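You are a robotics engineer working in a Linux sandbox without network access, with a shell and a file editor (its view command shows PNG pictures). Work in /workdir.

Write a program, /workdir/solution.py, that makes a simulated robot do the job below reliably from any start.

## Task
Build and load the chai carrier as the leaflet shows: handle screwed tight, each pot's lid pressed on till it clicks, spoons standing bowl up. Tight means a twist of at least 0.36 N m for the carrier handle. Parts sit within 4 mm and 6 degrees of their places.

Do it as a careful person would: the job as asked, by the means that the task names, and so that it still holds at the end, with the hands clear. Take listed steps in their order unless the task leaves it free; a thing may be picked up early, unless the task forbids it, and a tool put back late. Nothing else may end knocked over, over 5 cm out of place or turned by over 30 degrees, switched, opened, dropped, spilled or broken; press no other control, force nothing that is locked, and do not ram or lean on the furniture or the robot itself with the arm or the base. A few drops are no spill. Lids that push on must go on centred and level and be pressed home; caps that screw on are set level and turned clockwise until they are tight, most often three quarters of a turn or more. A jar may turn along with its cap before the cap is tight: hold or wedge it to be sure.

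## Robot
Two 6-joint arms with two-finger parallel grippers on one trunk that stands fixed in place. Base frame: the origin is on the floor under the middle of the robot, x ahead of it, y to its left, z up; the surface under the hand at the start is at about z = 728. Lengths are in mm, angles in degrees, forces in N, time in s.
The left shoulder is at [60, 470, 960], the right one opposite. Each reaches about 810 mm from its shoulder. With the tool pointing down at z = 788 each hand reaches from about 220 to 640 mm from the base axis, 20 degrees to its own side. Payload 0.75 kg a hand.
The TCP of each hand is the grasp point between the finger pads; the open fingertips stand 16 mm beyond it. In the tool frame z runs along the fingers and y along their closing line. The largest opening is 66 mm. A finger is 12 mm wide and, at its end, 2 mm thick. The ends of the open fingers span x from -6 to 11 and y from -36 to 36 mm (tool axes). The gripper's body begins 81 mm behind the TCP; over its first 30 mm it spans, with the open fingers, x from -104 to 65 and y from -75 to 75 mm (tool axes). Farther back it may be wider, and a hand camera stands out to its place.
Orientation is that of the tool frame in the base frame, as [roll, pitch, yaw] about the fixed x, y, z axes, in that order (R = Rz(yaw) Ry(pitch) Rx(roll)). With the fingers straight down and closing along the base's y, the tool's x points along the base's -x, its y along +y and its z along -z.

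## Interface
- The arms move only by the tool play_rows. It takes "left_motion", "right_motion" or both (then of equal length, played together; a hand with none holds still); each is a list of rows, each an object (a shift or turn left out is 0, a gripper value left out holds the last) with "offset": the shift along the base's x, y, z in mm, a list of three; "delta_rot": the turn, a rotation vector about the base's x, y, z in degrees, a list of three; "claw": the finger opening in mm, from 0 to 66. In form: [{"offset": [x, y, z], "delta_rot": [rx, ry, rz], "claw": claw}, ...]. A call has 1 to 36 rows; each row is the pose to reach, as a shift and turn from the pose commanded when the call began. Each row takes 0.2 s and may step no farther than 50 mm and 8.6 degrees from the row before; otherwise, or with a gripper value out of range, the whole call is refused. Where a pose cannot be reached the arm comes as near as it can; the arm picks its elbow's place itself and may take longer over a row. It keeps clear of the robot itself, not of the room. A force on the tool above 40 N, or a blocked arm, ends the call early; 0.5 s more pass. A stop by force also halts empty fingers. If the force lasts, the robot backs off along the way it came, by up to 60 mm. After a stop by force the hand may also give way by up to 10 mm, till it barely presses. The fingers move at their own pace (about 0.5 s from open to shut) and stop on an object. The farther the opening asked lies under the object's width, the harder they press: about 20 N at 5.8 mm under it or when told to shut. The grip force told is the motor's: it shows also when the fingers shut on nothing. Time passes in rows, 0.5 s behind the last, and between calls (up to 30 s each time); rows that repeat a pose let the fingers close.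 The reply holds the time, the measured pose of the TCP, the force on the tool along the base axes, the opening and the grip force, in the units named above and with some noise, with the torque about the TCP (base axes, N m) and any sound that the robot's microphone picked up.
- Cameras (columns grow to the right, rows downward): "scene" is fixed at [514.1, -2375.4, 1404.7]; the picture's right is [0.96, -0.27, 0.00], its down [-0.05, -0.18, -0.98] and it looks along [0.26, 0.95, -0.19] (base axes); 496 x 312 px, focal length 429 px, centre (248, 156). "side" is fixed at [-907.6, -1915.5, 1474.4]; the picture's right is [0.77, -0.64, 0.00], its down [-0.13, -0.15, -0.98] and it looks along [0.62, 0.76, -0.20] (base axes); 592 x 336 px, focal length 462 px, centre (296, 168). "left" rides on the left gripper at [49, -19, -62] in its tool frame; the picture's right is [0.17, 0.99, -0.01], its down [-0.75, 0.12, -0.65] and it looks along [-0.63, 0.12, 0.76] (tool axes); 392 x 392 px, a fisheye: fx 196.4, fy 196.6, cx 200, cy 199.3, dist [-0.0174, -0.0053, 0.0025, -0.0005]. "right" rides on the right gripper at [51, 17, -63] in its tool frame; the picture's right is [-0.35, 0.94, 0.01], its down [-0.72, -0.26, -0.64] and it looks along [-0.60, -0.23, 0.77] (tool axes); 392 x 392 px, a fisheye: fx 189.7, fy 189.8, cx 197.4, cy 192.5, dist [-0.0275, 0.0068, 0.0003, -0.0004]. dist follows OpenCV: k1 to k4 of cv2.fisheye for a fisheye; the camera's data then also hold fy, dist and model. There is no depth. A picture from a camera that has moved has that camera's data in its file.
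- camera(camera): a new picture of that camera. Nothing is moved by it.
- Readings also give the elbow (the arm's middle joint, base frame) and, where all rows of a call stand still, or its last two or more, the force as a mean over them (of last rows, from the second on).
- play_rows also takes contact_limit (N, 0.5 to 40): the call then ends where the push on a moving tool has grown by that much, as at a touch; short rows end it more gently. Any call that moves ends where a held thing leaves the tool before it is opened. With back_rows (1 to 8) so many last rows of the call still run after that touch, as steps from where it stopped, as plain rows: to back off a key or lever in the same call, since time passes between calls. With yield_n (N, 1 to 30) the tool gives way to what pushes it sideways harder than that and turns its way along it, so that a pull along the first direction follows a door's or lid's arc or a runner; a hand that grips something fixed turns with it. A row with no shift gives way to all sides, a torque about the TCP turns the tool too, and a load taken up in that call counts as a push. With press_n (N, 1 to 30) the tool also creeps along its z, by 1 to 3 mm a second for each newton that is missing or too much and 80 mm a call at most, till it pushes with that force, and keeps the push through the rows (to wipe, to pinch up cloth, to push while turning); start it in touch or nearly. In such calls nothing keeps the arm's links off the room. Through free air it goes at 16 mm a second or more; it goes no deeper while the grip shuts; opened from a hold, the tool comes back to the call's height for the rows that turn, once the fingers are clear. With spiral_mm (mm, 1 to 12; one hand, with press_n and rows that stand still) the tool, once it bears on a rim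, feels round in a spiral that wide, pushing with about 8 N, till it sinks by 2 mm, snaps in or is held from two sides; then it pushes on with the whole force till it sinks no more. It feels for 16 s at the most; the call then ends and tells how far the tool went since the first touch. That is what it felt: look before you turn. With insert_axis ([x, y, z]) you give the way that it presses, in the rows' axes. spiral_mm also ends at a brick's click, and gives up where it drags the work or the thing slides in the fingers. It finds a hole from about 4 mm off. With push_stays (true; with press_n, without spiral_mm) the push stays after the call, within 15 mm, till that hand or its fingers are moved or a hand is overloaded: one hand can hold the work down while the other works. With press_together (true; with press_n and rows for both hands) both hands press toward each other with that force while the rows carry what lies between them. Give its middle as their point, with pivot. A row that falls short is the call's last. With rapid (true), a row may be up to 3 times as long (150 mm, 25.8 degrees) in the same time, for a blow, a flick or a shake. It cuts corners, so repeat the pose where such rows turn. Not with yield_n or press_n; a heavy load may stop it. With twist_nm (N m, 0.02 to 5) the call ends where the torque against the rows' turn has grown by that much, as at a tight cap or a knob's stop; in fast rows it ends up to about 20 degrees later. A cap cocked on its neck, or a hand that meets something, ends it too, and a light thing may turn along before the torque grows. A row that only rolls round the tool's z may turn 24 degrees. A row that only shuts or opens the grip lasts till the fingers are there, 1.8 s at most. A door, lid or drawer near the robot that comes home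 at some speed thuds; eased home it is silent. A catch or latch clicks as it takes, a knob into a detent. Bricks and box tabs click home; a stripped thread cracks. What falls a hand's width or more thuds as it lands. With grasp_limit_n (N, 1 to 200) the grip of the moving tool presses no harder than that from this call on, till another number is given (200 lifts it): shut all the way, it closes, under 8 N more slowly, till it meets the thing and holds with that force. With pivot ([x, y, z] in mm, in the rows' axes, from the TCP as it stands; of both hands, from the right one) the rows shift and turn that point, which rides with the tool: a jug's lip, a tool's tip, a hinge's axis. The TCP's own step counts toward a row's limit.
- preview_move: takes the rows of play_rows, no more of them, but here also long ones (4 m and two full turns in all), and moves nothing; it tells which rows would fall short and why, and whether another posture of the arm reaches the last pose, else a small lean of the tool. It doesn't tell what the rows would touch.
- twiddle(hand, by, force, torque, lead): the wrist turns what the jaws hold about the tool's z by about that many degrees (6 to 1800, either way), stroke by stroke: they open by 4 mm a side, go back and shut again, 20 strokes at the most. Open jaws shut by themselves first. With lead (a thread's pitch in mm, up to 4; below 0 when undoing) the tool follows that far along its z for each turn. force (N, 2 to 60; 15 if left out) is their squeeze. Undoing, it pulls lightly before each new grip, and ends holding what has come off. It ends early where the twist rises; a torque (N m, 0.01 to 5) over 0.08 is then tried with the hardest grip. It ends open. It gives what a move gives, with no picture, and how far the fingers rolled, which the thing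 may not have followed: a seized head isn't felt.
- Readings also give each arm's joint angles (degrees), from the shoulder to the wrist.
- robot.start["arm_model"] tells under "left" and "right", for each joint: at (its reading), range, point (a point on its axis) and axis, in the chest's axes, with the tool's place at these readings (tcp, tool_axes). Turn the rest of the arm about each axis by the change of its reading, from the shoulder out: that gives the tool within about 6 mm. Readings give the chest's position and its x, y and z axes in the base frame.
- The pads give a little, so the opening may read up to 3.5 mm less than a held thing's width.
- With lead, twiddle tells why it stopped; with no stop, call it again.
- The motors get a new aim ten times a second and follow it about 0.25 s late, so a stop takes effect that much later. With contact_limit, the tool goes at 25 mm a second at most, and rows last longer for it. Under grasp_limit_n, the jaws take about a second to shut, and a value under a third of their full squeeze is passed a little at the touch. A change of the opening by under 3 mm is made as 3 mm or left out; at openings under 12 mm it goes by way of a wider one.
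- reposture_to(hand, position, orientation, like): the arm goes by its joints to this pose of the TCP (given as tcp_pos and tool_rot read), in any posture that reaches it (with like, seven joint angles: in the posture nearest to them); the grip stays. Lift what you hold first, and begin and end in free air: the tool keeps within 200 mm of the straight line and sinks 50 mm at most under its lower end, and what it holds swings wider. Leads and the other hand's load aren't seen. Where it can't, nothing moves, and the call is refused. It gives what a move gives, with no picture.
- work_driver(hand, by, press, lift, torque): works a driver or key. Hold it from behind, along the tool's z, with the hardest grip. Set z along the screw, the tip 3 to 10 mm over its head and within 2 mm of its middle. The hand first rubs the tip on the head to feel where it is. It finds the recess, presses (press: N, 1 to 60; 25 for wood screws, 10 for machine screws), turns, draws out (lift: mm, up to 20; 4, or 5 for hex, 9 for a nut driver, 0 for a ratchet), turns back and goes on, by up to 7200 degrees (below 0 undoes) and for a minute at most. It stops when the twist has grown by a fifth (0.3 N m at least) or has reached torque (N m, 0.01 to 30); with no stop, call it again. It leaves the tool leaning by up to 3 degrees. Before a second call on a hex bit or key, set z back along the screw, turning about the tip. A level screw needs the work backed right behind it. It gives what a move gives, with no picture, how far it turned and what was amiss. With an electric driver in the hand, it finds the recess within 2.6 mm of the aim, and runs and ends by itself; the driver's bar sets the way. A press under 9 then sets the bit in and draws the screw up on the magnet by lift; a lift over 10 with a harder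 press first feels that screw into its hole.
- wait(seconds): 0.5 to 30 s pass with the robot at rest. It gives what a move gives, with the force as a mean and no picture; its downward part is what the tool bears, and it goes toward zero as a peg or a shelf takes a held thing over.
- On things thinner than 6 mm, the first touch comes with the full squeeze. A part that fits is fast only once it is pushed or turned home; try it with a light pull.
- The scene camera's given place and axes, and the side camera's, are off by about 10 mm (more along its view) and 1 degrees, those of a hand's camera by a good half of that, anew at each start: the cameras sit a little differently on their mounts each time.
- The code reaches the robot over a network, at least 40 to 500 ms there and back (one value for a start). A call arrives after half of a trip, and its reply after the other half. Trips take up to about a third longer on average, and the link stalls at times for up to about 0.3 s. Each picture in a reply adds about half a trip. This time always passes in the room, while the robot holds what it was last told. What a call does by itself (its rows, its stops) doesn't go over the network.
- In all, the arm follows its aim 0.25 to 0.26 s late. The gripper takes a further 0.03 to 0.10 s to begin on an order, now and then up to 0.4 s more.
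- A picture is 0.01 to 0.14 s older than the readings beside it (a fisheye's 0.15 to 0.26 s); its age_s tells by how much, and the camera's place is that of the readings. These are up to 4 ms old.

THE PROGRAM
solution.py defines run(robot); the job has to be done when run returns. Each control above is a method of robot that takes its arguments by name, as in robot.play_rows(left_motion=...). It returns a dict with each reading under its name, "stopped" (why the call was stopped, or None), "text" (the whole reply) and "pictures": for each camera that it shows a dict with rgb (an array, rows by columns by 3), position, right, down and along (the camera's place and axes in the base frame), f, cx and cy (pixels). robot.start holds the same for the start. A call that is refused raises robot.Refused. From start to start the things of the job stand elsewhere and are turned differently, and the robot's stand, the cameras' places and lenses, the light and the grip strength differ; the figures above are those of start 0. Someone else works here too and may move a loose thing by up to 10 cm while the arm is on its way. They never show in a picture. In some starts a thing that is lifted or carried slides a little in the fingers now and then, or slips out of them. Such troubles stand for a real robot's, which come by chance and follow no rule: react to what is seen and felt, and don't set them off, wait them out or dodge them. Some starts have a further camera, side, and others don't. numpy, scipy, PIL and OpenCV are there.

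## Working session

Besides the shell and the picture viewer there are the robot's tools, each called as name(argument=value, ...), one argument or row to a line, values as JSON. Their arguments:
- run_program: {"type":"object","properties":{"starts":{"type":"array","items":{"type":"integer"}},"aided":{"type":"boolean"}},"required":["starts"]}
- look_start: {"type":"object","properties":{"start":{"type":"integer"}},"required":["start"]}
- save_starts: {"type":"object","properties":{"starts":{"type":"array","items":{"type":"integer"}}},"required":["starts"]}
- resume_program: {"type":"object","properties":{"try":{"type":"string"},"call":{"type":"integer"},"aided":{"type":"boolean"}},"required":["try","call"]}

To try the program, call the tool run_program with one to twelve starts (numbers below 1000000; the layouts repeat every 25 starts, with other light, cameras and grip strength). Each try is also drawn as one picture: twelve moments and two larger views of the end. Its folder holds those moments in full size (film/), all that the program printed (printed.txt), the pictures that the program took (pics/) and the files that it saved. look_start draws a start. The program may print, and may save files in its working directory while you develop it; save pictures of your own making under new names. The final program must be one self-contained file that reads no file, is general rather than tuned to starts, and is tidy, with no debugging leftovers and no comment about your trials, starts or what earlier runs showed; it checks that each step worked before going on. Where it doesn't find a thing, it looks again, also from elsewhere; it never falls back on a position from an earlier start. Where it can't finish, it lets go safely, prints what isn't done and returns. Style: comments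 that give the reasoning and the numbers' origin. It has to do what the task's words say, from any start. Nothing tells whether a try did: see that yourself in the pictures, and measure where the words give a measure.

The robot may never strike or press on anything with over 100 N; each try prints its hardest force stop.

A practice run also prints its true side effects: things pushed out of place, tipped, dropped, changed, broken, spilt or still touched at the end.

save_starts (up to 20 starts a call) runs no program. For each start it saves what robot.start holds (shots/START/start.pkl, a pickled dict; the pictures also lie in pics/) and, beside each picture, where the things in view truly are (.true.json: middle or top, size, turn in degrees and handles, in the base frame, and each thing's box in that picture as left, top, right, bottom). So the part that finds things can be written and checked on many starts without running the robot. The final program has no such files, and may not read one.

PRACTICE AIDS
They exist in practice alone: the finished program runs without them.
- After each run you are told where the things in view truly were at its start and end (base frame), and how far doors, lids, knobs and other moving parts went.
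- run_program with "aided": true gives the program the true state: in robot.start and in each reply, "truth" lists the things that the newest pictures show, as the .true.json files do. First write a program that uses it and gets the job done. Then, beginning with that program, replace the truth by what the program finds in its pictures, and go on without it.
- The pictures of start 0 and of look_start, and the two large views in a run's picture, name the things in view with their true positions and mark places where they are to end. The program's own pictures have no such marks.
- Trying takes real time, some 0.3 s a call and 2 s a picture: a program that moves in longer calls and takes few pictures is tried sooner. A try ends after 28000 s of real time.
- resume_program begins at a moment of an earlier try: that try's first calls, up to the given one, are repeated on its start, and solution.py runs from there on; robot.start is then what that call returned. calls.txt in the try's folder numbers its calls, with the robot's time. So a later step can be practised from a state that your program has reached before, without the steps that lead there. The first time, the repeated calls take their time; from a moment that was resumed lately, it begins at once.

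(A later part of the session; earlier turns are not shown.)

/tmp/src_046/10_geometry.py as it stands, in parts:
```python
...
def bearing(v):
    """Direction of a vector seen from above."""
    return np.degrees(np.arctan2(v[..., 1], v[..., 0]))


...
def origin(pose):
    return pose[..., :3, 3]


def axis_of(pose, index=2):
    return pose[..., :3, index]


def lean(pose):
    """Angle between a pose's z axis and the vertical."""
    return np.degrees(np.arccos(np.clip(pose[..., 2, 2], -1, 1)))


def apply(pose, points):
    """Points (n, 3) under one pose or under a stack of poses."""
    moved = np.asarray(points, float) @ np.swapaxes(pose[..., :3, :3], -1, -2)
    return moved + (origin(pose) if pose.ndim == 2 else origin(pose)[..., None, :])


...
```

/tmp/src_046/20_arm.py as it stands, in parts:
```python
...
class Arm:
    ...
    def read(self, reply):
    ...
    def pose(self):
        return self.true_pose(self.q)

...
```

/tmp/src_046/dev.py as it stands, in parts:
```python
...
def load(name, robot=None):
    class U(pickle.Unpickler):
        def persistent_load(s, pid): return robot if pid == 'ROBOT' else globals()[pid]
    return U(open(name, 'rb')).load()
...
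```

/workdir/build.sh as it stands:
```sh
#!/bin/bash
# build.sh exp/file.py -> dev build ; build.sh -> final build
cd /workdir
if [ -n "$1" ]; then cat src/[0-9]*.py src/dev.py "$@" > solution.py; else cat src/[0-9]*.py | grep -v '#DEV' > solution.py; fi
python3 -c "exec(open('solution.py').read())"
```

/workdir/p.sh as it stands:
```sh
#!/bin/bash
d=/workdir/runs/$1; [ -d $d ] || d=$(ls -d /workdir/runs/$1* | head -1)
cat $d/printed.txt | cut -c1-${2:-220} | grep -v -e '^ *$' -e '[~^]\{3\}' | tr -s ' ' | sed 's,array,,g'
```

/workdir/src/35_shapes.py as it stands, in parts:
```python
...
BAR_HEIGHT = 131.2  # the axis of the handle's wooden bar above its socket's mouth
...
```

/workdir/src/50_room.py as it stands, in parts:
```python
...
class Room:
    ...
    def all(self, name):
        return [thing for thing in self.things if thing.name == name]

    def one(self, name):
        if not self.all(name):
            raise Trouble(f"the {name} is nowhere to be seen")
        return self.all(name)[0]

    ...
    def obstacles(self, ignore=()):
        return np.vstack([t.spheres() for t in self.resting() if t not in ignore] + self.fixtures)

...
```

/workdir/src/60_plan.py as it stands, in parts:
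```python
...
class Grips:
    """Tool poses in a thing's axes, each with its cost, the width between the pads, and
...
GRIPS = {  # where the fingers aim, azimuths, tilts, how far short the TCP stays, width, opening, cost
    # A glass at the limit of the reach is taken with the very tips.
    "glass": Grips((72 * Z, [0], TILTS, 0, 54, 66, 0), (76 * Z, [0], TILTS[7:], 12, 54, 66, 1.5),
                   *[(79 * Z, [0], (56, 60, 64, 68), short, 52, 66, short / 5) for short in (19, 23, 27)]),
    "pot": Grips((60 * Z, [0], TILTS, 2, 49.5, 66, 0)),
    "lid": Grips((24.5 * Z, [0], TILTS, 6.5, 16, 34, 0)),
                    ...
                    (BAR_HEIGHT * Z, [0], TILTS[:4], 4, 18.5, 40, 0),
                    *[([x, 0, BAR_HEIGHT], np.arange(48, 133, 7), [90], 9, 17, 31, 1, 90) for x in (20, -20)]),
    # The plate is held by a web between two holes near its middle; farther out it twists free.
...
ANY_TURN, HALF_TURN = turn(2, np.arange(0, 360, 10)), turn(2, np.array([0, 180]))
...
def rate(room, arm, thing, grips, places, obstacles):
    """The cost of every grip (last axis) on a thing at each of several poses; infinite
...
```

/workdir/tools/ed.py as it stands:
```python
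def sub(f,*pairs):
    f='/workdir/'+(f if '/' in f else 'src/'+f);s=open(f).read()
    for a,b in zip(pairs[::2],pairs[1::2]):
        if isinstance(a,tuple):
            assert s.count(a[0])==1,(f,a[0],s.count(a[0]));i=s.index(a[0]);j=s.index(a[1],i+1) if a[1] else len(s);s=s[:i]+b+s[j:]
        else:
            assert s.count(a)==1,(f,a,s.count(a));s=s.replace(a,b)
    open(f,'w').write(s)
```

View /workdir/view/a.png

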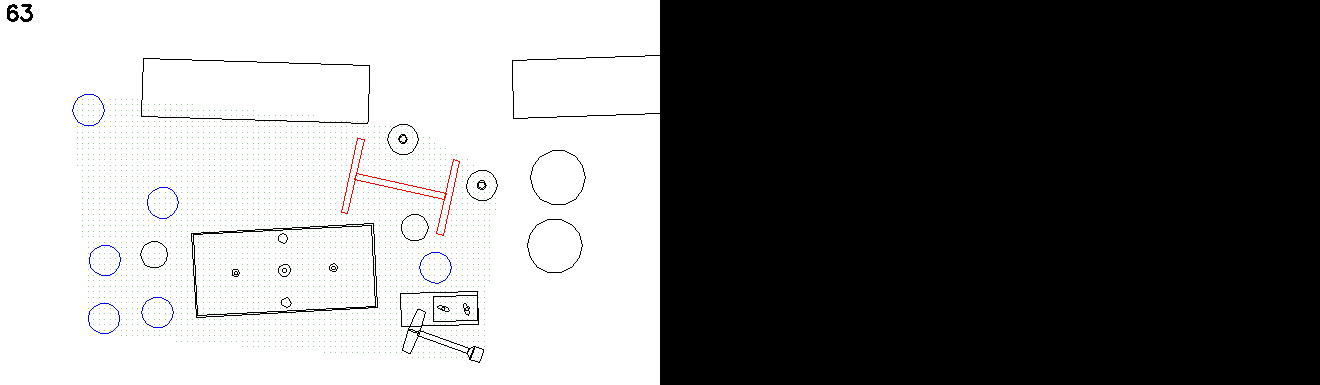

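```bash
cd /workdir/tools && cat > e.py <<'EOF'
__name__='x';exec(open('/workdir/tools/mock.py').read())
room=load('/tmp/fail63.pkl');h=room.one('handle');arm=room.arms[1];room.failed=[]
print(origin(h.pose).round(),apply(h.pose,BAR_HEIGHT*Z).round(),[origin(s.pose).round() for s in room.all('spoon')])
now=room.obstacles([h])
fams={}
for x in (-30,-20,20,30):
  for t in range(48,133,7):
    fams['bar',x,t]=([x,0,BAR_HEIGHT],np.arange(34,147,7),[t],9,17,31,1,90)
for z in (10,40,55,70,85,100,112):
  for az in range(50,131,10):
    fams['stem',z,az]=(z*Z,[az],np.arange(28,155,7),11.5,8 if z>20 else 25,20 if z>20 else 40,0)
for k,f in fams.items():
    g=Grips(f);c=rate(room,arm,h,g,h.pose@HALF_TURN,now)
    if c.min()<np.inf:
        i=c.min(0).argmin();print(k,np.isfinite(c).sum(),c.min().round(1),round(180-lean(g.poses[i])),round(bearing(axis_of(g.poses[i]))),end='; ')
g=GRIPS['handle'];c=rate(room,arm,h,g,h.pose@HALF_TURN,now);print('now',np.isfinite(c).sum(),c.min())
EOF
python3 e.py
```

```text
[ 202. -325.  742.] [ 248. -202.  745.] [array([ 290., -301.,  737.]), array([ 289., -256.,  737.])]
('bar', 20, 76) 1 1.4 76 90; ('bar', 30, 69) 2 1.3 69 83; ('bar', 30, 76) 2 1.2 76 83; now 0 inf
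```

```bash
cd /workdir/tools && cat > x.py <<'EOF'
from ed import *
sub('60_plan.py','np.arange(48, 133, 7), [90], 9, 17, 31, 1, 90) for x in (20, -20)]','np.arange(48, 133, 7), [76, 90], 9, 17, 31, 1, 90) for x in (24, -24)]')
EOF
python3 x.py; cd ..; ./build.sh exp/full.py; cd tools; export GRIP=33; cat par.sh; (timeout 550 python3 mock.py 0 '[63,13]' 2>&1 | cut -c1-300) & (timeout 550 python3 mock.py 1 '[63,13,0,38]' 2>&1 | cut -c1-300); wait
```

```text
#!/bin/bash
export OMP_NUM_THREADS=1 OPENBLAS_NUM_THREADS=1
(python3 "$1" 0 "${@:2}" > /tmp/a.txt 2>/tmp/ea.txt & python3 "$1" 1 "${@:2}" > /tmp/b.txt 2>/tmp/eb.txt; wait); cat /tmp/a.txt /tmp/b.txt | sed 's/np.float..//g' | sort -s -n -k1,1; cat /tmp/ea.txt /tmp/eb.txt | grep -v '[~^]\{3\}' | tail -7
63 cpu93 sim909 har15/76:5.4 gap24 pushr1.8 pushl1.8 pushl1.7 
13 cpu93 sim990 slr0/0>:5.2 pll34/34:5.6 har33/70:4.7 gap24 pushr1.4 pushr1.1 pushl1.2 pushl1.1 
38 cpu38 sim950 har33/70:4.8 pol0/0>:4.9 gap24 pushr1.1 pushl1.2 pushr1.5 pushr1.4 
```

run_program(
  starts=[63,156,157,159,161,162],
  aided=true,
)

```text
start 63: the program ran to its end; ended at 2432 s after 1451 calls; force stops 0; side effects: chai spoon1 on the floor; picture: runs/047_start63/film.png
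truly, at the start (base frame, mm): carrier base middle [510.0, 25.0, 749.0], turned -88.0 degrees; spacer sleeve middle [428.0, -342.0, 738.0], turned -170.0 degrees; ring plate middle [310.0, 31.0, 738.0], turned 93.0 degrees; cutting glass middle [360.0, -248.0, 763.0], turned -84.0 degrees; cutting glass middle [275.0, 356.0, 763.0], turned -111.0 degrees; cutting glass middle [483.0, 247.0, 763.0], turned -74.0 degrees; cutting glass middle [379.0, 353.0, 763.0], turned -91.0 degrees; cutting glass middle [654.0, 380.0, 763.0], turned 18.0 degrees; cutting glass middle [286.0, 258.0, 763.0], turned -13.0 degrees; white sugar pot middle [434.0, -212.0, 756.0], turned -169.0 degrees; green fennel pot middle [389.0, 264.0, 756.0], turned 142.0 degrees; stirring spoon middle [287.0, -262.0, 787.0], turned -109.0 degrees; stirring spoon middle [284.0, -304.0, 787.0], turned 18.0 degrees; carrier handle middle [225.0, -263.0, 734.0], turned 159.0 degrees; white pot lid middle [510.0, -335.0, 734.0], turned -111.0 degrees; green pot lid middle [595.0, -193.0, 734.0], turned -38.0 degrees
truly, at the end (base frame, mm): carrier base middle [502.0, 42.0, 749.0], turned -86.0 degrees; spacer sleeve middle [502.0, 42.0, 743.0], turned 98.0 degrees; ring plate middle [502.0, 42.0, 761.0], turned -86.0 degrees; cutting glass middle [546.0, -6.0, 768.0], turned 144.0 degrees; cutting glass middle [452.0, 166.0, 768.0], turned 158.0 degrees; cutting glass middle [315.0, -8.0, 745.0], turned 111.0 degrees; cutting glass middle [534.0, 170.0, 768.0], turned -107.0 degrees; cutting glass middle [461.0, 77.0, 782.0], turned -58.0 degrees; cutting glass middle [540.0, 92.0, 768.0], turned 149.0 degrees; white sugar pot middle [551.0, -84.0, 761.0], turned 115.0 degrees; green fennel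 pot middle [469.0, -89.0, 761.0], turned -97.0 degrees; stirring spoon middle [557.0, 48.0, 786.0], turned 105.0 degrees; stirring spoon middle [364.0, -131.0, -1.0], turned -149.0 degrees; carrier handle middle [502.0, 42.0, 833.0], turned -167.0 degrees; white pot lid middle [551.0, -84.0, 800.0], turned -77.0 degrees; green pot lid middle [469.0, -89.0, 800.0], turned 29.0 degrees

start 156: the program ran to its end; ended at 1575 s after 910 calls; force stops 0; side effects: none; picture: runs/047_start156/film.png
truly, at the start (base frame, mm): carrier base middle [534.0, 23.0, 763.0], turned -91.0 degrees; spacer sleeve middle [570.0, -303.0, 752.0], turned 20.0 degrees; ring plate middle [352.0, -33.0, 752.0], turned 92.0 degrees; cutting glass middle [355.0, 219.0, 777.0], turned 100.0 degrees; cutting glass middle [300.0, 337.0, 777.0], turned 108.0 degrees; cutting glass middle [574.0, -244.0, 777.0], turned 4.0 degrees; cutting glass middle [665.0, -202.0, 777.0], turned -12.0 degrees; cutting glass middle [560.0, 243.0, 777.0], turned -129.0 degrees; cutting glass middle [708.0, 330.0, 777.0], turned 93.0 degrees; white sugar pot middle [383.0, 303.0, 770.0], turned 140.0 degrees; green fennel pot middle [471.0, 231.0, 770.0], turned 98.0 degrees; stirring spoon middle [336.0, -296.0, 801.0], turned -107.0 degrees; stirring spoon middle [342.0, -339.0, 801.0], turned -63.0 degrees; carrier handle middle [458.0, -346.0, 747.0], turned 11.0 degrees; white pot lid middle [747.0, -351.0, 748.0], turned -95.0 degrees; green pot lid middle [389.0, -396.0, 748.0], turned -39.0 degrees
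truly, at the end (base frame, mm): carrier base middle [530.0, 4.0, 763.0], turned -91.0 degrees; ring plate middle [529.0, 4.0, 775.0], turned 89.0 degrees; cutting glass middle [570.0, 53.0, 782.0], turned -50.0 degrees; cutting glass middle [573.0, 130.0, 782.0], turned 81.0 degrees; cutting glass middle [566.0, -47.0, 782.0], turned 43.0 degrees; cutting glass middle [489.0, -45.0, 782.0], turned 26.0 degrees; cutting glass middle [490.0, 54.0, 782.0], turned 159.0 degrees; cutting glass middle [492.0, 134.0, 782.0], turned -17.0 degrees; white sugar pot middle [564.0, -124.0, 775.0], turned -115.0 degrees; green fennel pot middle [484.0, -124.0, 775.0], turned -173.0 degrees; stirring spoon middle [468.0, 7.0, 800.0], turned 171.0 degrees; stirring spoon middle [585.0, 6.0, 800.0], turned -58.0 degrees; carrier handle middle [530.0, 4.0, 847.0], turned -169.0 degrees; white pot lid middle [564.0, -124.0, 814.0], turned 34.0 degrees; green pot lid middle [484.0, -124.0, 814.0], turned -3.0 degrees; spoon block middle [337.0, -288.0, 753.0], turned -83.0 degrees

start 157: the program ran to its end; ended at 1377 s after 818 calls; force stops 0; side effects: none; picture: runs/047_start157/film.png
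truly, at the start (base frame, mm): carrier base middle [487.0, -118.0, 750.0], turned 81.0 degrees; spacer sleeve middle [605.0, -403.0, 738.0], turned 57.0 degrees; ring plate middle [312.0, -82.0, 739.0], turned -98.0 degrees; cutting glass middle [351.0, 141.0, 764.0], turned 4.0 degrees; cutting glass middle [378.0, -375.0, 764.0], turned 82.0 degrees; cutting glass middle [499.0, -448.0, 764.0], turned 84.0 degrees; cutting glass middle [413.0, 241.0, 764.0], turned -100.0 degrees; cutting glass middle [543.0, 149.0, 764.0], turned 52.0 degrees; cutting glass middle [681.0, 184.0, 764.0], turned 146.0 degrees; white sugar pot middle [473.0, 122.0, 756.0], turned -45.0 degrees; green fennel pot middle [343.0, 247.0, 756.0], turned -45.0 degrees; stirring spoon middle [239.0, -358.0, 788.0], turned -112.0 degrees; stirring spoon middle [222.0, -399.0, 788.0], turned -112.0 degrees; carrier handle middle [272.0, -380.0, 736.0], turned -13.0 degrees; white pot lid middle [210.0, -500.0, 735.0], turned 10.0 degrees; green pot lid middle [467.0, -326.0, 735.0], turned -156.0 degrees
truly, at the end (base frame, mm): carrier base middle [478.0, -116.0, 750.0], turned 78.0 degrees; spacer sleeve middle [479.0, -116.0, 743.0], turned 107.0 degrees; ring plate middle [477.0, -116.0, 762.0], turned 78.0 degrees; cutting glass middle [525.0, -76.0, 769.0], turned -158.0 degrees; cutting glass middle [426.0, -157.0, 769.0], turned -120.0 degrees; cutting glass middle [506.0, -173.0, 769.0], turned -28.0 degrees; cutting glass middle [543.0, 1.0, 769.0], turned -132.0 degrees; cutting glass middle [446.0, -60.0, 769.0], turned 1.0 degrees; cutting glass middle [464.0, 17.0, 769.0], turned 15.0 degrees; white sugar pot middle [489.0, -250.0, 761.0], turned 22.0 degrees; green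 fennel pot middle [411.0, -232.0, 761.0], turned -17.0 degrees; stirring spoon middle [532.0, -125.0, 787.0], turned -54.0 degrees; stirring spoon middle [417.0, -106.0, 786.0], turned -5.0 degrees; carrier handle middle [478.0, -116.0, 834.0], turned -142.0 degrees; white pot lid middle [489.0, -250.0, 801.0], turned -33.0 degrees; green pot lid middle [411.0, -232.0, 801.0], turned -137.0 degrees

start 159: the program ran to its end; ended at 1735 s after 971 calls; force stops 0; side effects: none; picture: runs/047_start159/film.png
truly, at the start (base frame, mm): carrier base middle [601.0, -79.0, 759.0], turned -94.0 degrees; spacer sleeve middle [457.0, -454.0, 748.0], turned -26.0 degrees; ring plate middle [411.0, -46.0, 748.0], turned 98.0 degrees; cutting glass middle [740.0, -329.0, 774.0], turned -16.0 degrees; cutting glass middle [392.0, 264.0, 774.0], turned 90.0 degrees; cutting glass middle [472.0, 202.0, 774.0], turned -4.0 degrees; cutting glass middle [486.0, 276.0, 774.0], turned 7.0 degrees; cutting glass middle [586.0, -325.0, 774.0], turned -39.0 degrees; cutting glass middle [569.0, 240.0, 774.0], turned 143.0 degrees; white sugar pot middle [373.0, 180.0, 766.0], turned -159.0 degrees; green fennel pot middle [601.0, 170.0, 766.0], turned -176.0 degrees; stirring spoon middle [350.0, -336.0, 797.0], turned -179.0 degrees; stirring spoon middle [375.0, -368.0, 797.0], turned 131.0 degrees; carrier handle middle [366.0, -489.0, 743.0], turned -116.0 degrees; white pot lid middle [496.0, -408.0, 744.0], turned 38.0 degrees; green pot lid middle [457.0, -264.0, 744.0], turned 100.0 degrees
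truly, at the end (base frame, mm): carrier base middle [414.0, -43.0, 759.0], turned -92.0 degrees; ring plate middle [415.0, -43.0, 771.0], turned 87.0 degrees; cutting glass middle [372.0, -91.0, 779.0], turned -19.0 degrees; cutting glass middle [377.0, 9.0, 779.0], turned -122.0 degrees; cutting glass middle [457.0, 5.0, 779.0], turned -137.0 degrees; cutting glass middle [380.0, 86.0, 779.0], turned -104.0 degrees; cutting glass middle [452.0, -94.0, 779.0], turned -42.0 degrees; cutting glass middle [461.0, 83.0, 779.0], turned 141.0 degrees; white sugar pot middle [449.0, -172.0, 771.0], turned -112.0 degrees; green fennel pot middle [368.0, -168.0, 771.0], turned -101.0 degrees; stirring spoon middle [354.0, -42.0, 796.0], turned 139.0 degrees; stirring spoon middle [470.0, -48.0, 796.0], turned 108.0 degrees; carrier handle middle [414.0, -43.0, 843.0], turned 46.0 degrees; white pot lid middle [449.0, -172.0, 810.0], turned 65.0 degrees; green pot lid middle [368.0, -168.0, 810.0], turned 89.0 degrees; spoon block middle [350.0, -326.0, 749.0], turned -93.0 degrees

start 161: the program ran to its end; ended at 1615 s after 941 calls; force stops 0; side effects: none; picture: runs/047_start161/film.png
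truly, at the start (base frame, mm): carrier base middle [561.0, 24.0, 753.0], turned -92.0 degrees; spacer sleeve middle [465.0, -287.0, 742.0], turned 77.0 degrees; ring plate middle [384.0, 39.0, 742.0], turned 85.0 degrees; cutting glass middle [512.0, 280.0, 768.0], turned -39.0 degrees; cutting glass middle [525.0, -236.0, 768.0], turned -79.0 degrees; cutting glass middle [456.0, -198.0, 768.0], turned 89.0 degrees; cutting glass middle [498.0, 367.0, 768.0], turned -174.0 degrees; cutting glass middle [617.0, 256.0, 768.0], turned 100.0 degrees; cutting glass middle [356.0, 370.0, 768.0], turned -121.0 degrees; white sugar pot middle [690.0, 334.0, 760.0], turned -16.0 degrees; green fennel pot middle [360.0, 263.0, 760.0], turned -153.0 degrees; stirring spoon middle [350.0, -304.0, 791.0], turned -55.0 degrees; stirring spoon middle [335.0, -345.0, 791.0], turned -36.0 degrees; carrier handle middle [315.0, -246.0, 737.0], turned 138.0 degrees; white pot lid middle [546.0, -310.0, 738.0], turned 3.0 degrees; green pot lid middle [654.0, -292.0, 738.0], turned -13.0 degrees
truly, at the end (base frame, mm): carrier base middle [562.0, 32.0, 753.0], turned -94.0 degrees; spacer sleeve middle [562.0, 32.0, 747.0], turned 23.0 degrees; ring plate middle [562.0, 31.0, 765.0], turned 85.0 degrees; cutting glass middle [525.0, 83.0, 773.0], turned -143.0 degrees; cutting glass middle [596.0, -23.0, 773.0], turned -129.0 degrees; cutting glass middle [518.0, -15.0, 773.0], turned -36.0 degrees; cutting glass middle [611.0, 156.0, 773.0], turned 132.0 degrees; cutting glass middle [606.0, 77.0, 773.0], turned -25.0 degrees; cutting glass middle [532.0, 162.0, 773.0], turned 118.0 degrees; white sugar pot middle [590.0, -100.0, 765.0], turned -82.0 degrees; green fennel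 pot middle [510.0, -93.0, 765.0], turned -140.0 degrees; stirring spoon middle [616.0, 23.0, 790.0], turned 119.0 degrees; stirring spoon middle [506.0, 33.0, 790.0], turned -176.0 degrees; carrier handle middle [562.0, 32.0, 838.0], turned -175.0 degrees; white pot lid middle [590.0, -100.0, 805.0], turned 29.0 degrees; green pot lid middle [510.0, -93.0, 805.0], turned -12.0 degrees

start 162: the program ran to its end; ended at 1359 s after 836 calls; force stops 0; side effects: none; picture: runs/047_start162/film.png
truly, at the start (base frame, mm): carrier base middle [555.0, 8.0, 761.0], turned -80.0 degrees; spacer sleeve middle [431.0, -396.0, 750.0], turned -127.0 degrees; ring plate middle [360.0, -7.0, 751.0], turned 99.0 degrees; cutting glass middle [330.0, 217.0, 776.0], turned 150.0 degrees; cutting glass middle [357.0, 328.0, 776.0], turned 14.0 degrees; cutting glass middle [434.0, 241.0, 776.0], turned -159.0 degrees; cutting glass middle [250.0, 322.0, 776.0], turned -171.0 degrees; cutting glass middle [472.0, 321.0, 776.0], turned 152.0 degrees; cutting glass middle [557.0, 275.0, 776.0], turned -164.0 degrees; white sugar pot middle [362.0, -448.0, 768.0], turned 66.0 degrees; green fennel pot middle [443.0, -285.0, 768.0], turned -156.0 degrees; stirring spoon middle [359.0, -290.0, 799.0], turned -71.0 degrees; stirring spoon middle [373.0, -332.0, 799.0], turned -87.0 degrees; carrier handle middle [545.0, -282.0, 745.0], turned 121.0 degrees; white pot lid middle [624.0, -203.0, 747.0], turned 176.0 degrees; green pot lid middle [584.0, -362.0, 747.0], turned -99.0 degrees
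truly, at the end (base frame, mm): carrier base middle [552.0, 4.0, 761.0], turned -81.0 degrees; spacer sleeve middle [553.0, 4.0, 755.0], turned 76.0 degrees; ring plate middle [553.0, 4.0, 773.0], turned 99.0 degrees; cutting glass middle [600.0, -40.0, 781.0], turned -162.0 degrees; cutting glass middle [572.0, 137.0, 781.0], turned -8.0 degrees; cutting glass middle [520.0, -53.0, 781.0], turned 129.0 degrees; cutting glass middle [492.0, 124.0, 781.0], turned 88.0 degrees; cutting glass middle [504.0, 48.0, 781.0], turned -18.0 degrees; cutting glass middle [585.0, 59.0, 781.0], turned 15.0 degrees; white sugar pot middle [611.0, -116.0, 773.0], turned 105.0 degrees; green fennel pot middle [533.0, -129.0, 773.0], turned -88.0 degrees; stirring spoon middle [494.0, -8.0, 798.0], turned 153.0 degrees; stirring spoon middle [613.0, 16.0, 798.0], turned -75.0 degrees; carrier handle middle [552.0, 4.0, 846.0], turned 44.0 degrees; white pot lid middle [611.0, -116.0, 813.0], turned -156.0 degrees; green pot lid middle [533.0, -129.0, 813.0], turned -20.0 degrees
```

```bash
cd /workdir && ls runs | tail -7 && cat t.sh && ./t.sh 047 | cut -c1-220
```

```text
046_start170
047_start156
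047_start157
047_start159
047_start161
047_start162
047_start63
#!/bin/bash
for d in $(ls -dv /workdir/runs/$1*); do echo "== $(basename $d)"; /workdir/p.sh $(basename $d) 130 | grep -e rouble -e TROUBLE -e MOVED -e "Not done" -e built -e "^real" -e Error -e While -e '^ File' -e 'tight route' -e 'robot says' | grep -v "'snap'" | head -${2:-14}; done
== 047_start63
Trouble with the carrier within reach: the rest cannot be placed as it is held.
[208/65] TROUBLE at bring_near>best_place
While clearing the right hand: the rest cannot be placed as it is held.
While clearing the right hand: the rest cannot be placed as it is held.
[556/90] !!MOVED cutting glass [320.0, 108.0, 794.0] [320.0, 99.0, 783.0] 52 hands [25, 563]
Trouble with the green pot in its hole: the green pot cannot be placed as it is held.
[666/108] TROUBLE at insert>hover>best_place
Trouble with the near spoon in its hole: the spoon does not go into its place.
[944/148] TROUBLE at insert
[1009/155] !!MOVED stirring spoon [284.0, -301.0, 804.0] [161.0, -322.0, 695.0] 50 hands [814, 182]
[1010/155] !!MOVED stirring spoon [161.0, -322.0, 695.0] [364.0, -131.0, -1.0] 89 hands [1142, 883]
[1010/155] robot says {'heard': 'thud, thud'}
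While clearing the right hand: the spoon is not where it should be.
Trouble with the near spoon in its hole: no hand can get at the spoon.
== 047_start156
[214/66] !!MOVED carrier handle [458.0, -346.0, 747.0] [527.0, -278.0, 747.0] 91 hands [752, 119]
Trouble with the handle screwed on tight: the handle is not where it should be.
[216/67] TROUBLE at screw_on_handle>insert>fetch>pick>grasp>look_closely
The carrier is built and loaded.
real 1663 MB 394 cpu 128
== 047_start157
The carrier is built and loaded.
real 1500 MB 394 cpu 115
== 047_start159
[88/38] !!MOVED spacer sleeve [457.0, -454.0, 748.0] [532.0, -504.0, 748.0] 0 hands [964, 111]
Trouble with the sleeve on the stud: the sleeve is not where it should be.
[89/39] TROUBLE at insert>fetch>pick>grasp>look_closely
Trouble with the white pot in its hole: no hand can get at the white pot.
[622/99] TROUBLE at insert>fetch>pick>grasp>get_ready
[672/110] !!MOVED green fennel pot [560.0, -10.0, 773.0] [567.0, -22.0, 766.0] 0 hands [38, 501]
Trouble with the green pot in its hole: the green pot is not where it should be.
[674/111] TROUBLE at insert>fetch>put_down>look_closely
Trouble with the carrier and the plate's rest back in their places: no hand can get at the rest.
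[818/136] TROUBLE at put_back>move_rest>pick>grasp>get_ready
Trouble with the carrier and the plate's rest back in their places: no hand can get at the rest.
[829/140] TROUBLE at put_back>move_rest>pick>grasp>get_ready
Trouble with the carrier and the plate's rest back in their places: no hand can get at the rest.
[876/161] TROUBLE at put_back>move_rest>pick>grasp>get_ready
== 047_start161
[171/59] robot says {'stopped': 'stopped in row 5 (left hand): the held thing left the tool; the commanded pose is now the meas
Trouble with the carrier within reach: the rest has slipped out of the fingers.
[171/59] TROUBLE at bring_near>pick>move>_devfollow>follow>play
[209/66] robot says {'left hand out of reach, approached as far as the arm can': "row 1 (row 1: the arm can't take that pose fr
[210/66] !!MOVED ring plate [391.0, 37.0, 765.0] [387.0, 38.0, 779.0] 14 hands [143, 500]
Trouble with the carrier within reach: the carrier has not come along.
[211/67] TROUBLE at bring_near
[212/67] !!MOVED ring plate [387.0, 38.0, 779.0] [388.0, 38.0, 765.0] 0 hands [147, 507]
Trouble with the green pot in its hole: the green pot cannot be placed as it is held.
[706/131] TROUBLE at insert>hover>best_place
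Trouble with the near spoon in its hole: the spoon is not where it should be.
[826/154] TROUBLE at insert>fetch>pick>grasp>look_closely
The carrier is built and loaded.
real 1654 MB 395 cpu 130
== 047_start162
The carrier is built and loaded.
real 1541 MB 394 cpu 125
```

```bash
cd /workdir && ./p.sh 047_start63 170 | awk '/CHECKPOINT 2/,/CHECKPOINT 11/' | grep -v -e twist -e stroke -e ' at \[' -e ' width ' | cut -c1-170
```

```text
[172/59] CHECKPOINT 2 clock 330.7
[178/61] tow gap 25.4
[178/61] PLAN rest right True 2.29 0.02 0.0 [89. 26.5 19. ] [ 526.2 -165. 719.5]
[181/62] seen rest 1.95 [-0. -0.6 0.6 0. -0. -0. ]
[188/63] hold rest 0.89 79 [ 3.2 -0.4 -6.1 -1.1 -8.6 -0.5] 10.8
[190/63] PLAN plate left True 0.29 7.0 7.0 [124.8 -0. 4.2] [358.1 33. 760.5]
[194/64] seen plate 1.93 [-0.2 0.1 1.1 -0. -0. -0.1]
[203/64] towed [ 1. 1.1 -0.3 0. -0. -0.8] [([363.0, 31.0, 749.0], -88.0, 0)] [([225.0, -263.0, 734.0], 159.0, 89)]
[207/65] carrier 0.92 254 [-0.4 2.5 1.6 0. -0. 1. ]
Trouble with the carrier within reach: the rest cannot be placed as it is held.
[208/65] TROUBLE at bring_near>best_place
While clearing the right hand: the rest cannot be placed as it is held.
While clearing the right hand: the rest cannot be placed as it is held.
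[220/66] carrier 0.93 296 [-0.2 0.8 1.4 0.4 0.1 0.1]
[220/66] looked again []
[220/66] tow gap 30.0
[220/66] CHECKPOINT 3 clock 429.3
[220/66] PLAN handle right True 5.27 16.02 76.0 [-26.5 8.7 133.4] [364.2 34.8 766.9]
[224/67] seen handle 1.69 [ 0.8 -1.3 -0.4 -1. 0.1 0.5]
[231/68] hold handle 0.83 157 [-0.1 -0.4 0. -0. 2.2 -0.8] 17.5
[235/69] hold handle 0.85 156 [-0.1 0.2 -0.6 -0.4 -1.6 0.3] 17.5
[235/69] carrier 0.84 121 [-0.2 -0.1 0.8 -0. -0. 0.1]
[239/69] over [-0.1 -0.3 3.4]
[240/69] enter 1.0 [ -0.3 0. -10.3] [ 2.2 -0.1 3.4]
[242/70] carrier 0.81 102 [ 0.1 -0.8 1.1 0.1 0. -0.2]
[242/70] down True [-0.2 0.3 -0.4] [(([0., 0.]), 47.0, 0)]
[245/71] carrier 0.88 157 [ 0.7 -0.5 1. 0.1 0. 0. ]
[245/71] INSPECT handle 1.82 1.95 1.0 [ 0.2 1.4 -0.4] 0.37 [(([0., 0.]), 47.0, 0)]
[245/71] PLAN plate right True 1.03 14.0 14.0 [-131.9 -0. 3.7] [362.8 34.2 761.5]
[249/72] seen plate 1.6 [ 1.1 -0.4 -0.1 0. -0. -0.1]
[256/73] bar 1.82 [-1. 0.7 45.2] 32.06 [([363.0, 30.0, 838.0], -148.0, 0)]
[427/73] CHECKPOINT 4 clock 719.6
[427/73] PLAN glass right True 0.83 20.98 21.01 [ 1.8 1.5 71.1] [406.5 -14.2 724.5]
[433/74] seen glass 2.47 [-0.5 0.1 0.5 0. 0. 0. ]
[440/75] hold glass 0.85 68 [ 0.5 0.1 0.1 -0. 0. -0. ] 53.2
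[443/76] hold glass 0.77 66 [-1.4 -0.4 -1. 0.2 1.4 0.1] 52.5
[443/76] carrier 0.84 252 [-1. 0.1 0.8 -0.1 -0.1 -0.1]
[448/76] over [-0.1 -1. 1.9]
[449/76] enter 1.0 [ 0.7 -0.7 -6.5] [1.2 3.1 3.8]
[456/76] down True [-0.1 0.3 0.3] [(([50.4, 40.3]), 5.0, 0)]
[459/77] carrier 0.9 244 [ 0.1 -0.2 0.7 -0.1 0. 0. ]
[459/77] INSPECT glass 2.05 2.06 0.75 [1. 0.4 0.2] 0.19 [(([50.5, 41.3]), 5.0, 0)]
[459/77] CHECKPOINT 5 clock 777.2
[459/77] PLAN glass left True 1.3 0.07 0.0 [ 2.2 -1.2 72. ] [326.4 -17.2 724.2]
[464/78] seen glass 2.19 [ 0.6 -0.4 0.6 -0. -0. 0. ]
[471/79] hold glass 0.78 85 [ 0.8 -0. 0.1 0.2 -0.4 0. ] 52.1
[474/80] hold glass 0.75 85 [ 0.3 0.1 -0.2 -0. 0. 0. ] 52.1
[474/80] carrier 0.85 210 [-0.4 -0. 1. 0.1 0. -0. ]
[479/80] over [-0.1 -0.5 6. ]
[480/80] enter 1.0 [ 0.4 -1.9 5.2] [-3.7 8.5 15.9]
[481/80] enter 1.8 [-0.4 2.9 0.2] [-8.8 15.9 5.7]
[482/80] enter 2.6 [-0.3 2. -0.3] [-9.5 14.2 12.4]
[483/80] enter 3.5 [-0. 1.4 0.1] [ 10.6 -20.3 1.9]
[484/80] enter 4.5 [-0.1 0.3 -0.4] [ 4.9 -8.9 -1. ]
[485/80] enter None [ -1.8 2.5 -12.2] [-10.7 17.7 3.2]
[493/80] down True [-0.4 0.5 0.3] [(([ 61.3, -38.1]), 8.0, 49)]
[496/81] carrier 0.84 212 [-18.1 -1.4 1.9 0. -0. -0.7]
[496/81] INSPECT glass 0.7 0.6 0.69 [ 0. -2.4 1.1] 4.07 [(([ 63.4, -37.1]), 6.0, 46)]
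[496/81] CHECKPOINT 6 clock 845.1
[496/81] PLAN glass left True 0.81 21.01 21.0 [ 1.8 -1.5 71.1] [400.5 104.1 725.4]
[500/82] seen glass 2.37 [ 0.2 -0.2 0.5 -0. 0. -0. ]
[505/83] hold glass 0.81 68 [-4.8 0. 11.3 -0.3 4.3 -0.1] 53.5
[508/84] hold glass 0.84 90 [ 1.8 0. -3.1 -0.2 1.2 -0.1] 52.5
[508/84] carrier 0.85 252 [ 0.1 -0.3 0.9 -0.1 -0.1 0.1]
[513/84] over [ 0.8 -0.2 3.8]
[514/84] enter 1.0 [-0.9 0.6 -9. ] [ 3. -2.4 3.8]
[516/84] down True [ 0. -1. -2.9] [(([-48.3, 40.8]), 4.0, 1)]
[519/85] carrier 0.87 234 [ 0. -0.2 1.5 -0.2 -0.1 -0. ]
[519/85] INSPECT glass 0.35 2.19 0.75 [ 1.4 -2.8 0.4] 0.3 [(([-47.3, 40.8]), 5.0, 0)]
[519/85] CHECKPOINT 7 clock 884.5
[519/85] PLAN glass left True 1.36 20.99 21.0 [ 2.3 -0.4 72.9] [320.1 101. 725. ]
[523/86] seen glass 2.18 [ 0.1 -0. 0.2 -0. -0. 0.1]
[529/87] hold glass 0.82 80 [-1.1 0.3 -1.1 0. 0. -0. ] 52.1
[532/88] hold glass 0.8 79 [-0.5 -0. 0. 0.2 2. -0.1] 52.1
[532/88] carrier 0.82 243 [-0.4 0.2 1.3 -0. -0. 0. ]
[537/88] over [ 1. -3.4 9.8]
[538/88] enter 1.0 [ 3.5 -7.2 6.5] [ 3.9 -11.5 19. ]
[539/88] enter 1.8 [-2.2 1.9 -0.3] [-3.8 6.4 8.9]
[540/88] enter 2.6 [ 0.1 2.1 -2.8] [-4.9 5.1 10.8]
[541/88] enter 3.5 [-1.3 1.8 -3. ] [ 9.3 -12.1 -1.2]
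[542/88] enter 4.5 [-1.8 1.5 -4. ] [ 9.1 -10.9 -0.4]
[543/88] down False [ 2.3 -3. 27.6] [(([-52.7, -41.1]), 32.0, 23)]
[546/89] hold glass 0.42 78 [ 2.4 0.4 4.2 0.3 9.2 -0.2] 50.0
[546/89] carrier 0.84 240 [-0.9 0.3 1.3 -0.1 0. -0.1]
[548/90] hold glass 0.44 79 [-0.1 0.4 -2.2 -0. 0. 0. ] 50.0
[548/90] carrier 0.77 193 [ 0.2 0.2 1.2 -0.1 -0. 0. ]
[550/90] over [0.1 0.1 4.8]
[551/90] enter 1.0 [-2.4 1.6 -8.9] [-0.8 -1. 2.3]
[555/90] down True [0.6 0.1 1.8] [(([-47.7, -38.2]), 15.0, 47)]
[556/90] !!MOVED cutting glass [320.0, 108.0, 794.0] [320.0, 99.0, 783.0] 52 hands [25, 563]
[558/91] carrier 0.81 207 [-13.1 -0.8 1.3 -0.1 0. -0.7]
[558/91] INSPECT glass 0.43 0.84 0.49 [-1.3 -0.3 -4.8] 3.26 [(([-38.7, -38.3]), 5.0, 52)]
[558/91] CHECKPOINT 8 clock 950.9
[558/91] PLAN glass left True 0.17 7.01 7.0 [ 1.9 -1.6 71.7] [397.6 195.2 724.8]
[561/92] seen glass 2.27 [ 0.1 0. 0.2 -0. 0. 0. ]
[566/93] hold glass 0.85 87 [ 0.1 0.1 -0.3 0.5 -0.5 0. ] 52.8
[568/94] hold glass 0.71 87 [ 0.2 -0.1 -0.1 0. 0. 0. ] 52.8
[568/94] carrier 0.81 158 [ 0.3 -0. 0.9 -0. -0. -0.1]
[573/94] over [0.1 0.1 4.1]
[574/94] enter 1.0 [-0.3 1.7 -7.8] [-2.4 0.3 2.8]
[584/94] down True [ 1.5 -2.4 0.3] [(([-125.3, 43.2]), 5.0, 0)]
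[587/95] carrier 0.89 188 [ 0.3 -0.2 1.1 -0. -0.1 -0. ]
[587/95] INSPECT glass 0.79 2.22 0.78 [ 1.2 -2.2 0.7] 0.56 [(([-125.3, 43.2]), 5.0, 0)]
[587/95] CHECKPOINT 9 clock 991.7
[587/95] PLAN glass left True 0.4 7.0 7.0 [ 2.1 -1.2 71.7] [317.4 192.8 724.6]
[590/96] seen glass 2.18 [-0.1 0.4 0.2 -0. -0. 0. ]
[597/97] hold glass 0.85 86 [-0.3 0.2 -0.1 0.5 -0.1 0.1] 52.8
[600/98] hold glass 0.77 87 [-1.1 -0.1 -0.3 0. 0.9 -0. ] 51.8
[600/98] carrier 0.79 208 [-0. 0. 1.2 -0. -0.1 0.1]
[601/98] over [-0.2 0.5 3.5]
[602/98] enter 1.0 [-1.8 1.6 -8.2] [-1.9 1.1 2.5]
[608/98] down True [-0. -0.4 -0.1] [(([-127.7, -38.8]), 5.0, 0)]
[611/99] carrier 0.84 219 [-0.1 0. 1.4 0. -0.1 -0. ]
[611/99] INSPECT glass 2.15 2.12 0.78 [-0.3 -0.3 0.3] 0.1 [(([-127.7, -38.8]), 5.0, 0)]
[611/99] CHECKPOINT 10 clock 1027.6
[611/99] PLAN white pot right True 0.47 0.04 0.0 [ 2.2 1.3 62. ] [403.6 -61.1 724.9]
[616/100] seen white pot 2.75 [-0.5 -0.3 0.5 0. 0. -0. ]
[622/101] hold white pot 0.9 96 [ 0.3 0. 1. -0. -0. 0. ] 47.9
[624/102] hold white pot 0.83 95 [-0.2 -0.1 0.3 -0. -0. 0. ] 47.9
[624/102] carrier 0.88 117 [ 0.3 0.3 0.7 -0. 0. 0. ]
[629/102] over [-1. -0.3 2.2]
[630/102] enter 1.0 [-0.7 -0.2 -6.7] [1.2 0.3 3.1]
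[633/102] down True [0.5 0.3 0.1] [(([127.7, 41.8]), 5.0, 0)]
[636/103] carrier 0.9 118 [-0.1 0. 0.5 -0.1 -0. 0. ]
[636/103] INSPECT white pot 1.96 1.91 0.75 [ 0.8 -2.9 -3.6] 1.23 [(([127.7, 41.8]), 5.0, 0)]
[636/103] CHECKPOINT 11 clock 1068.0
```

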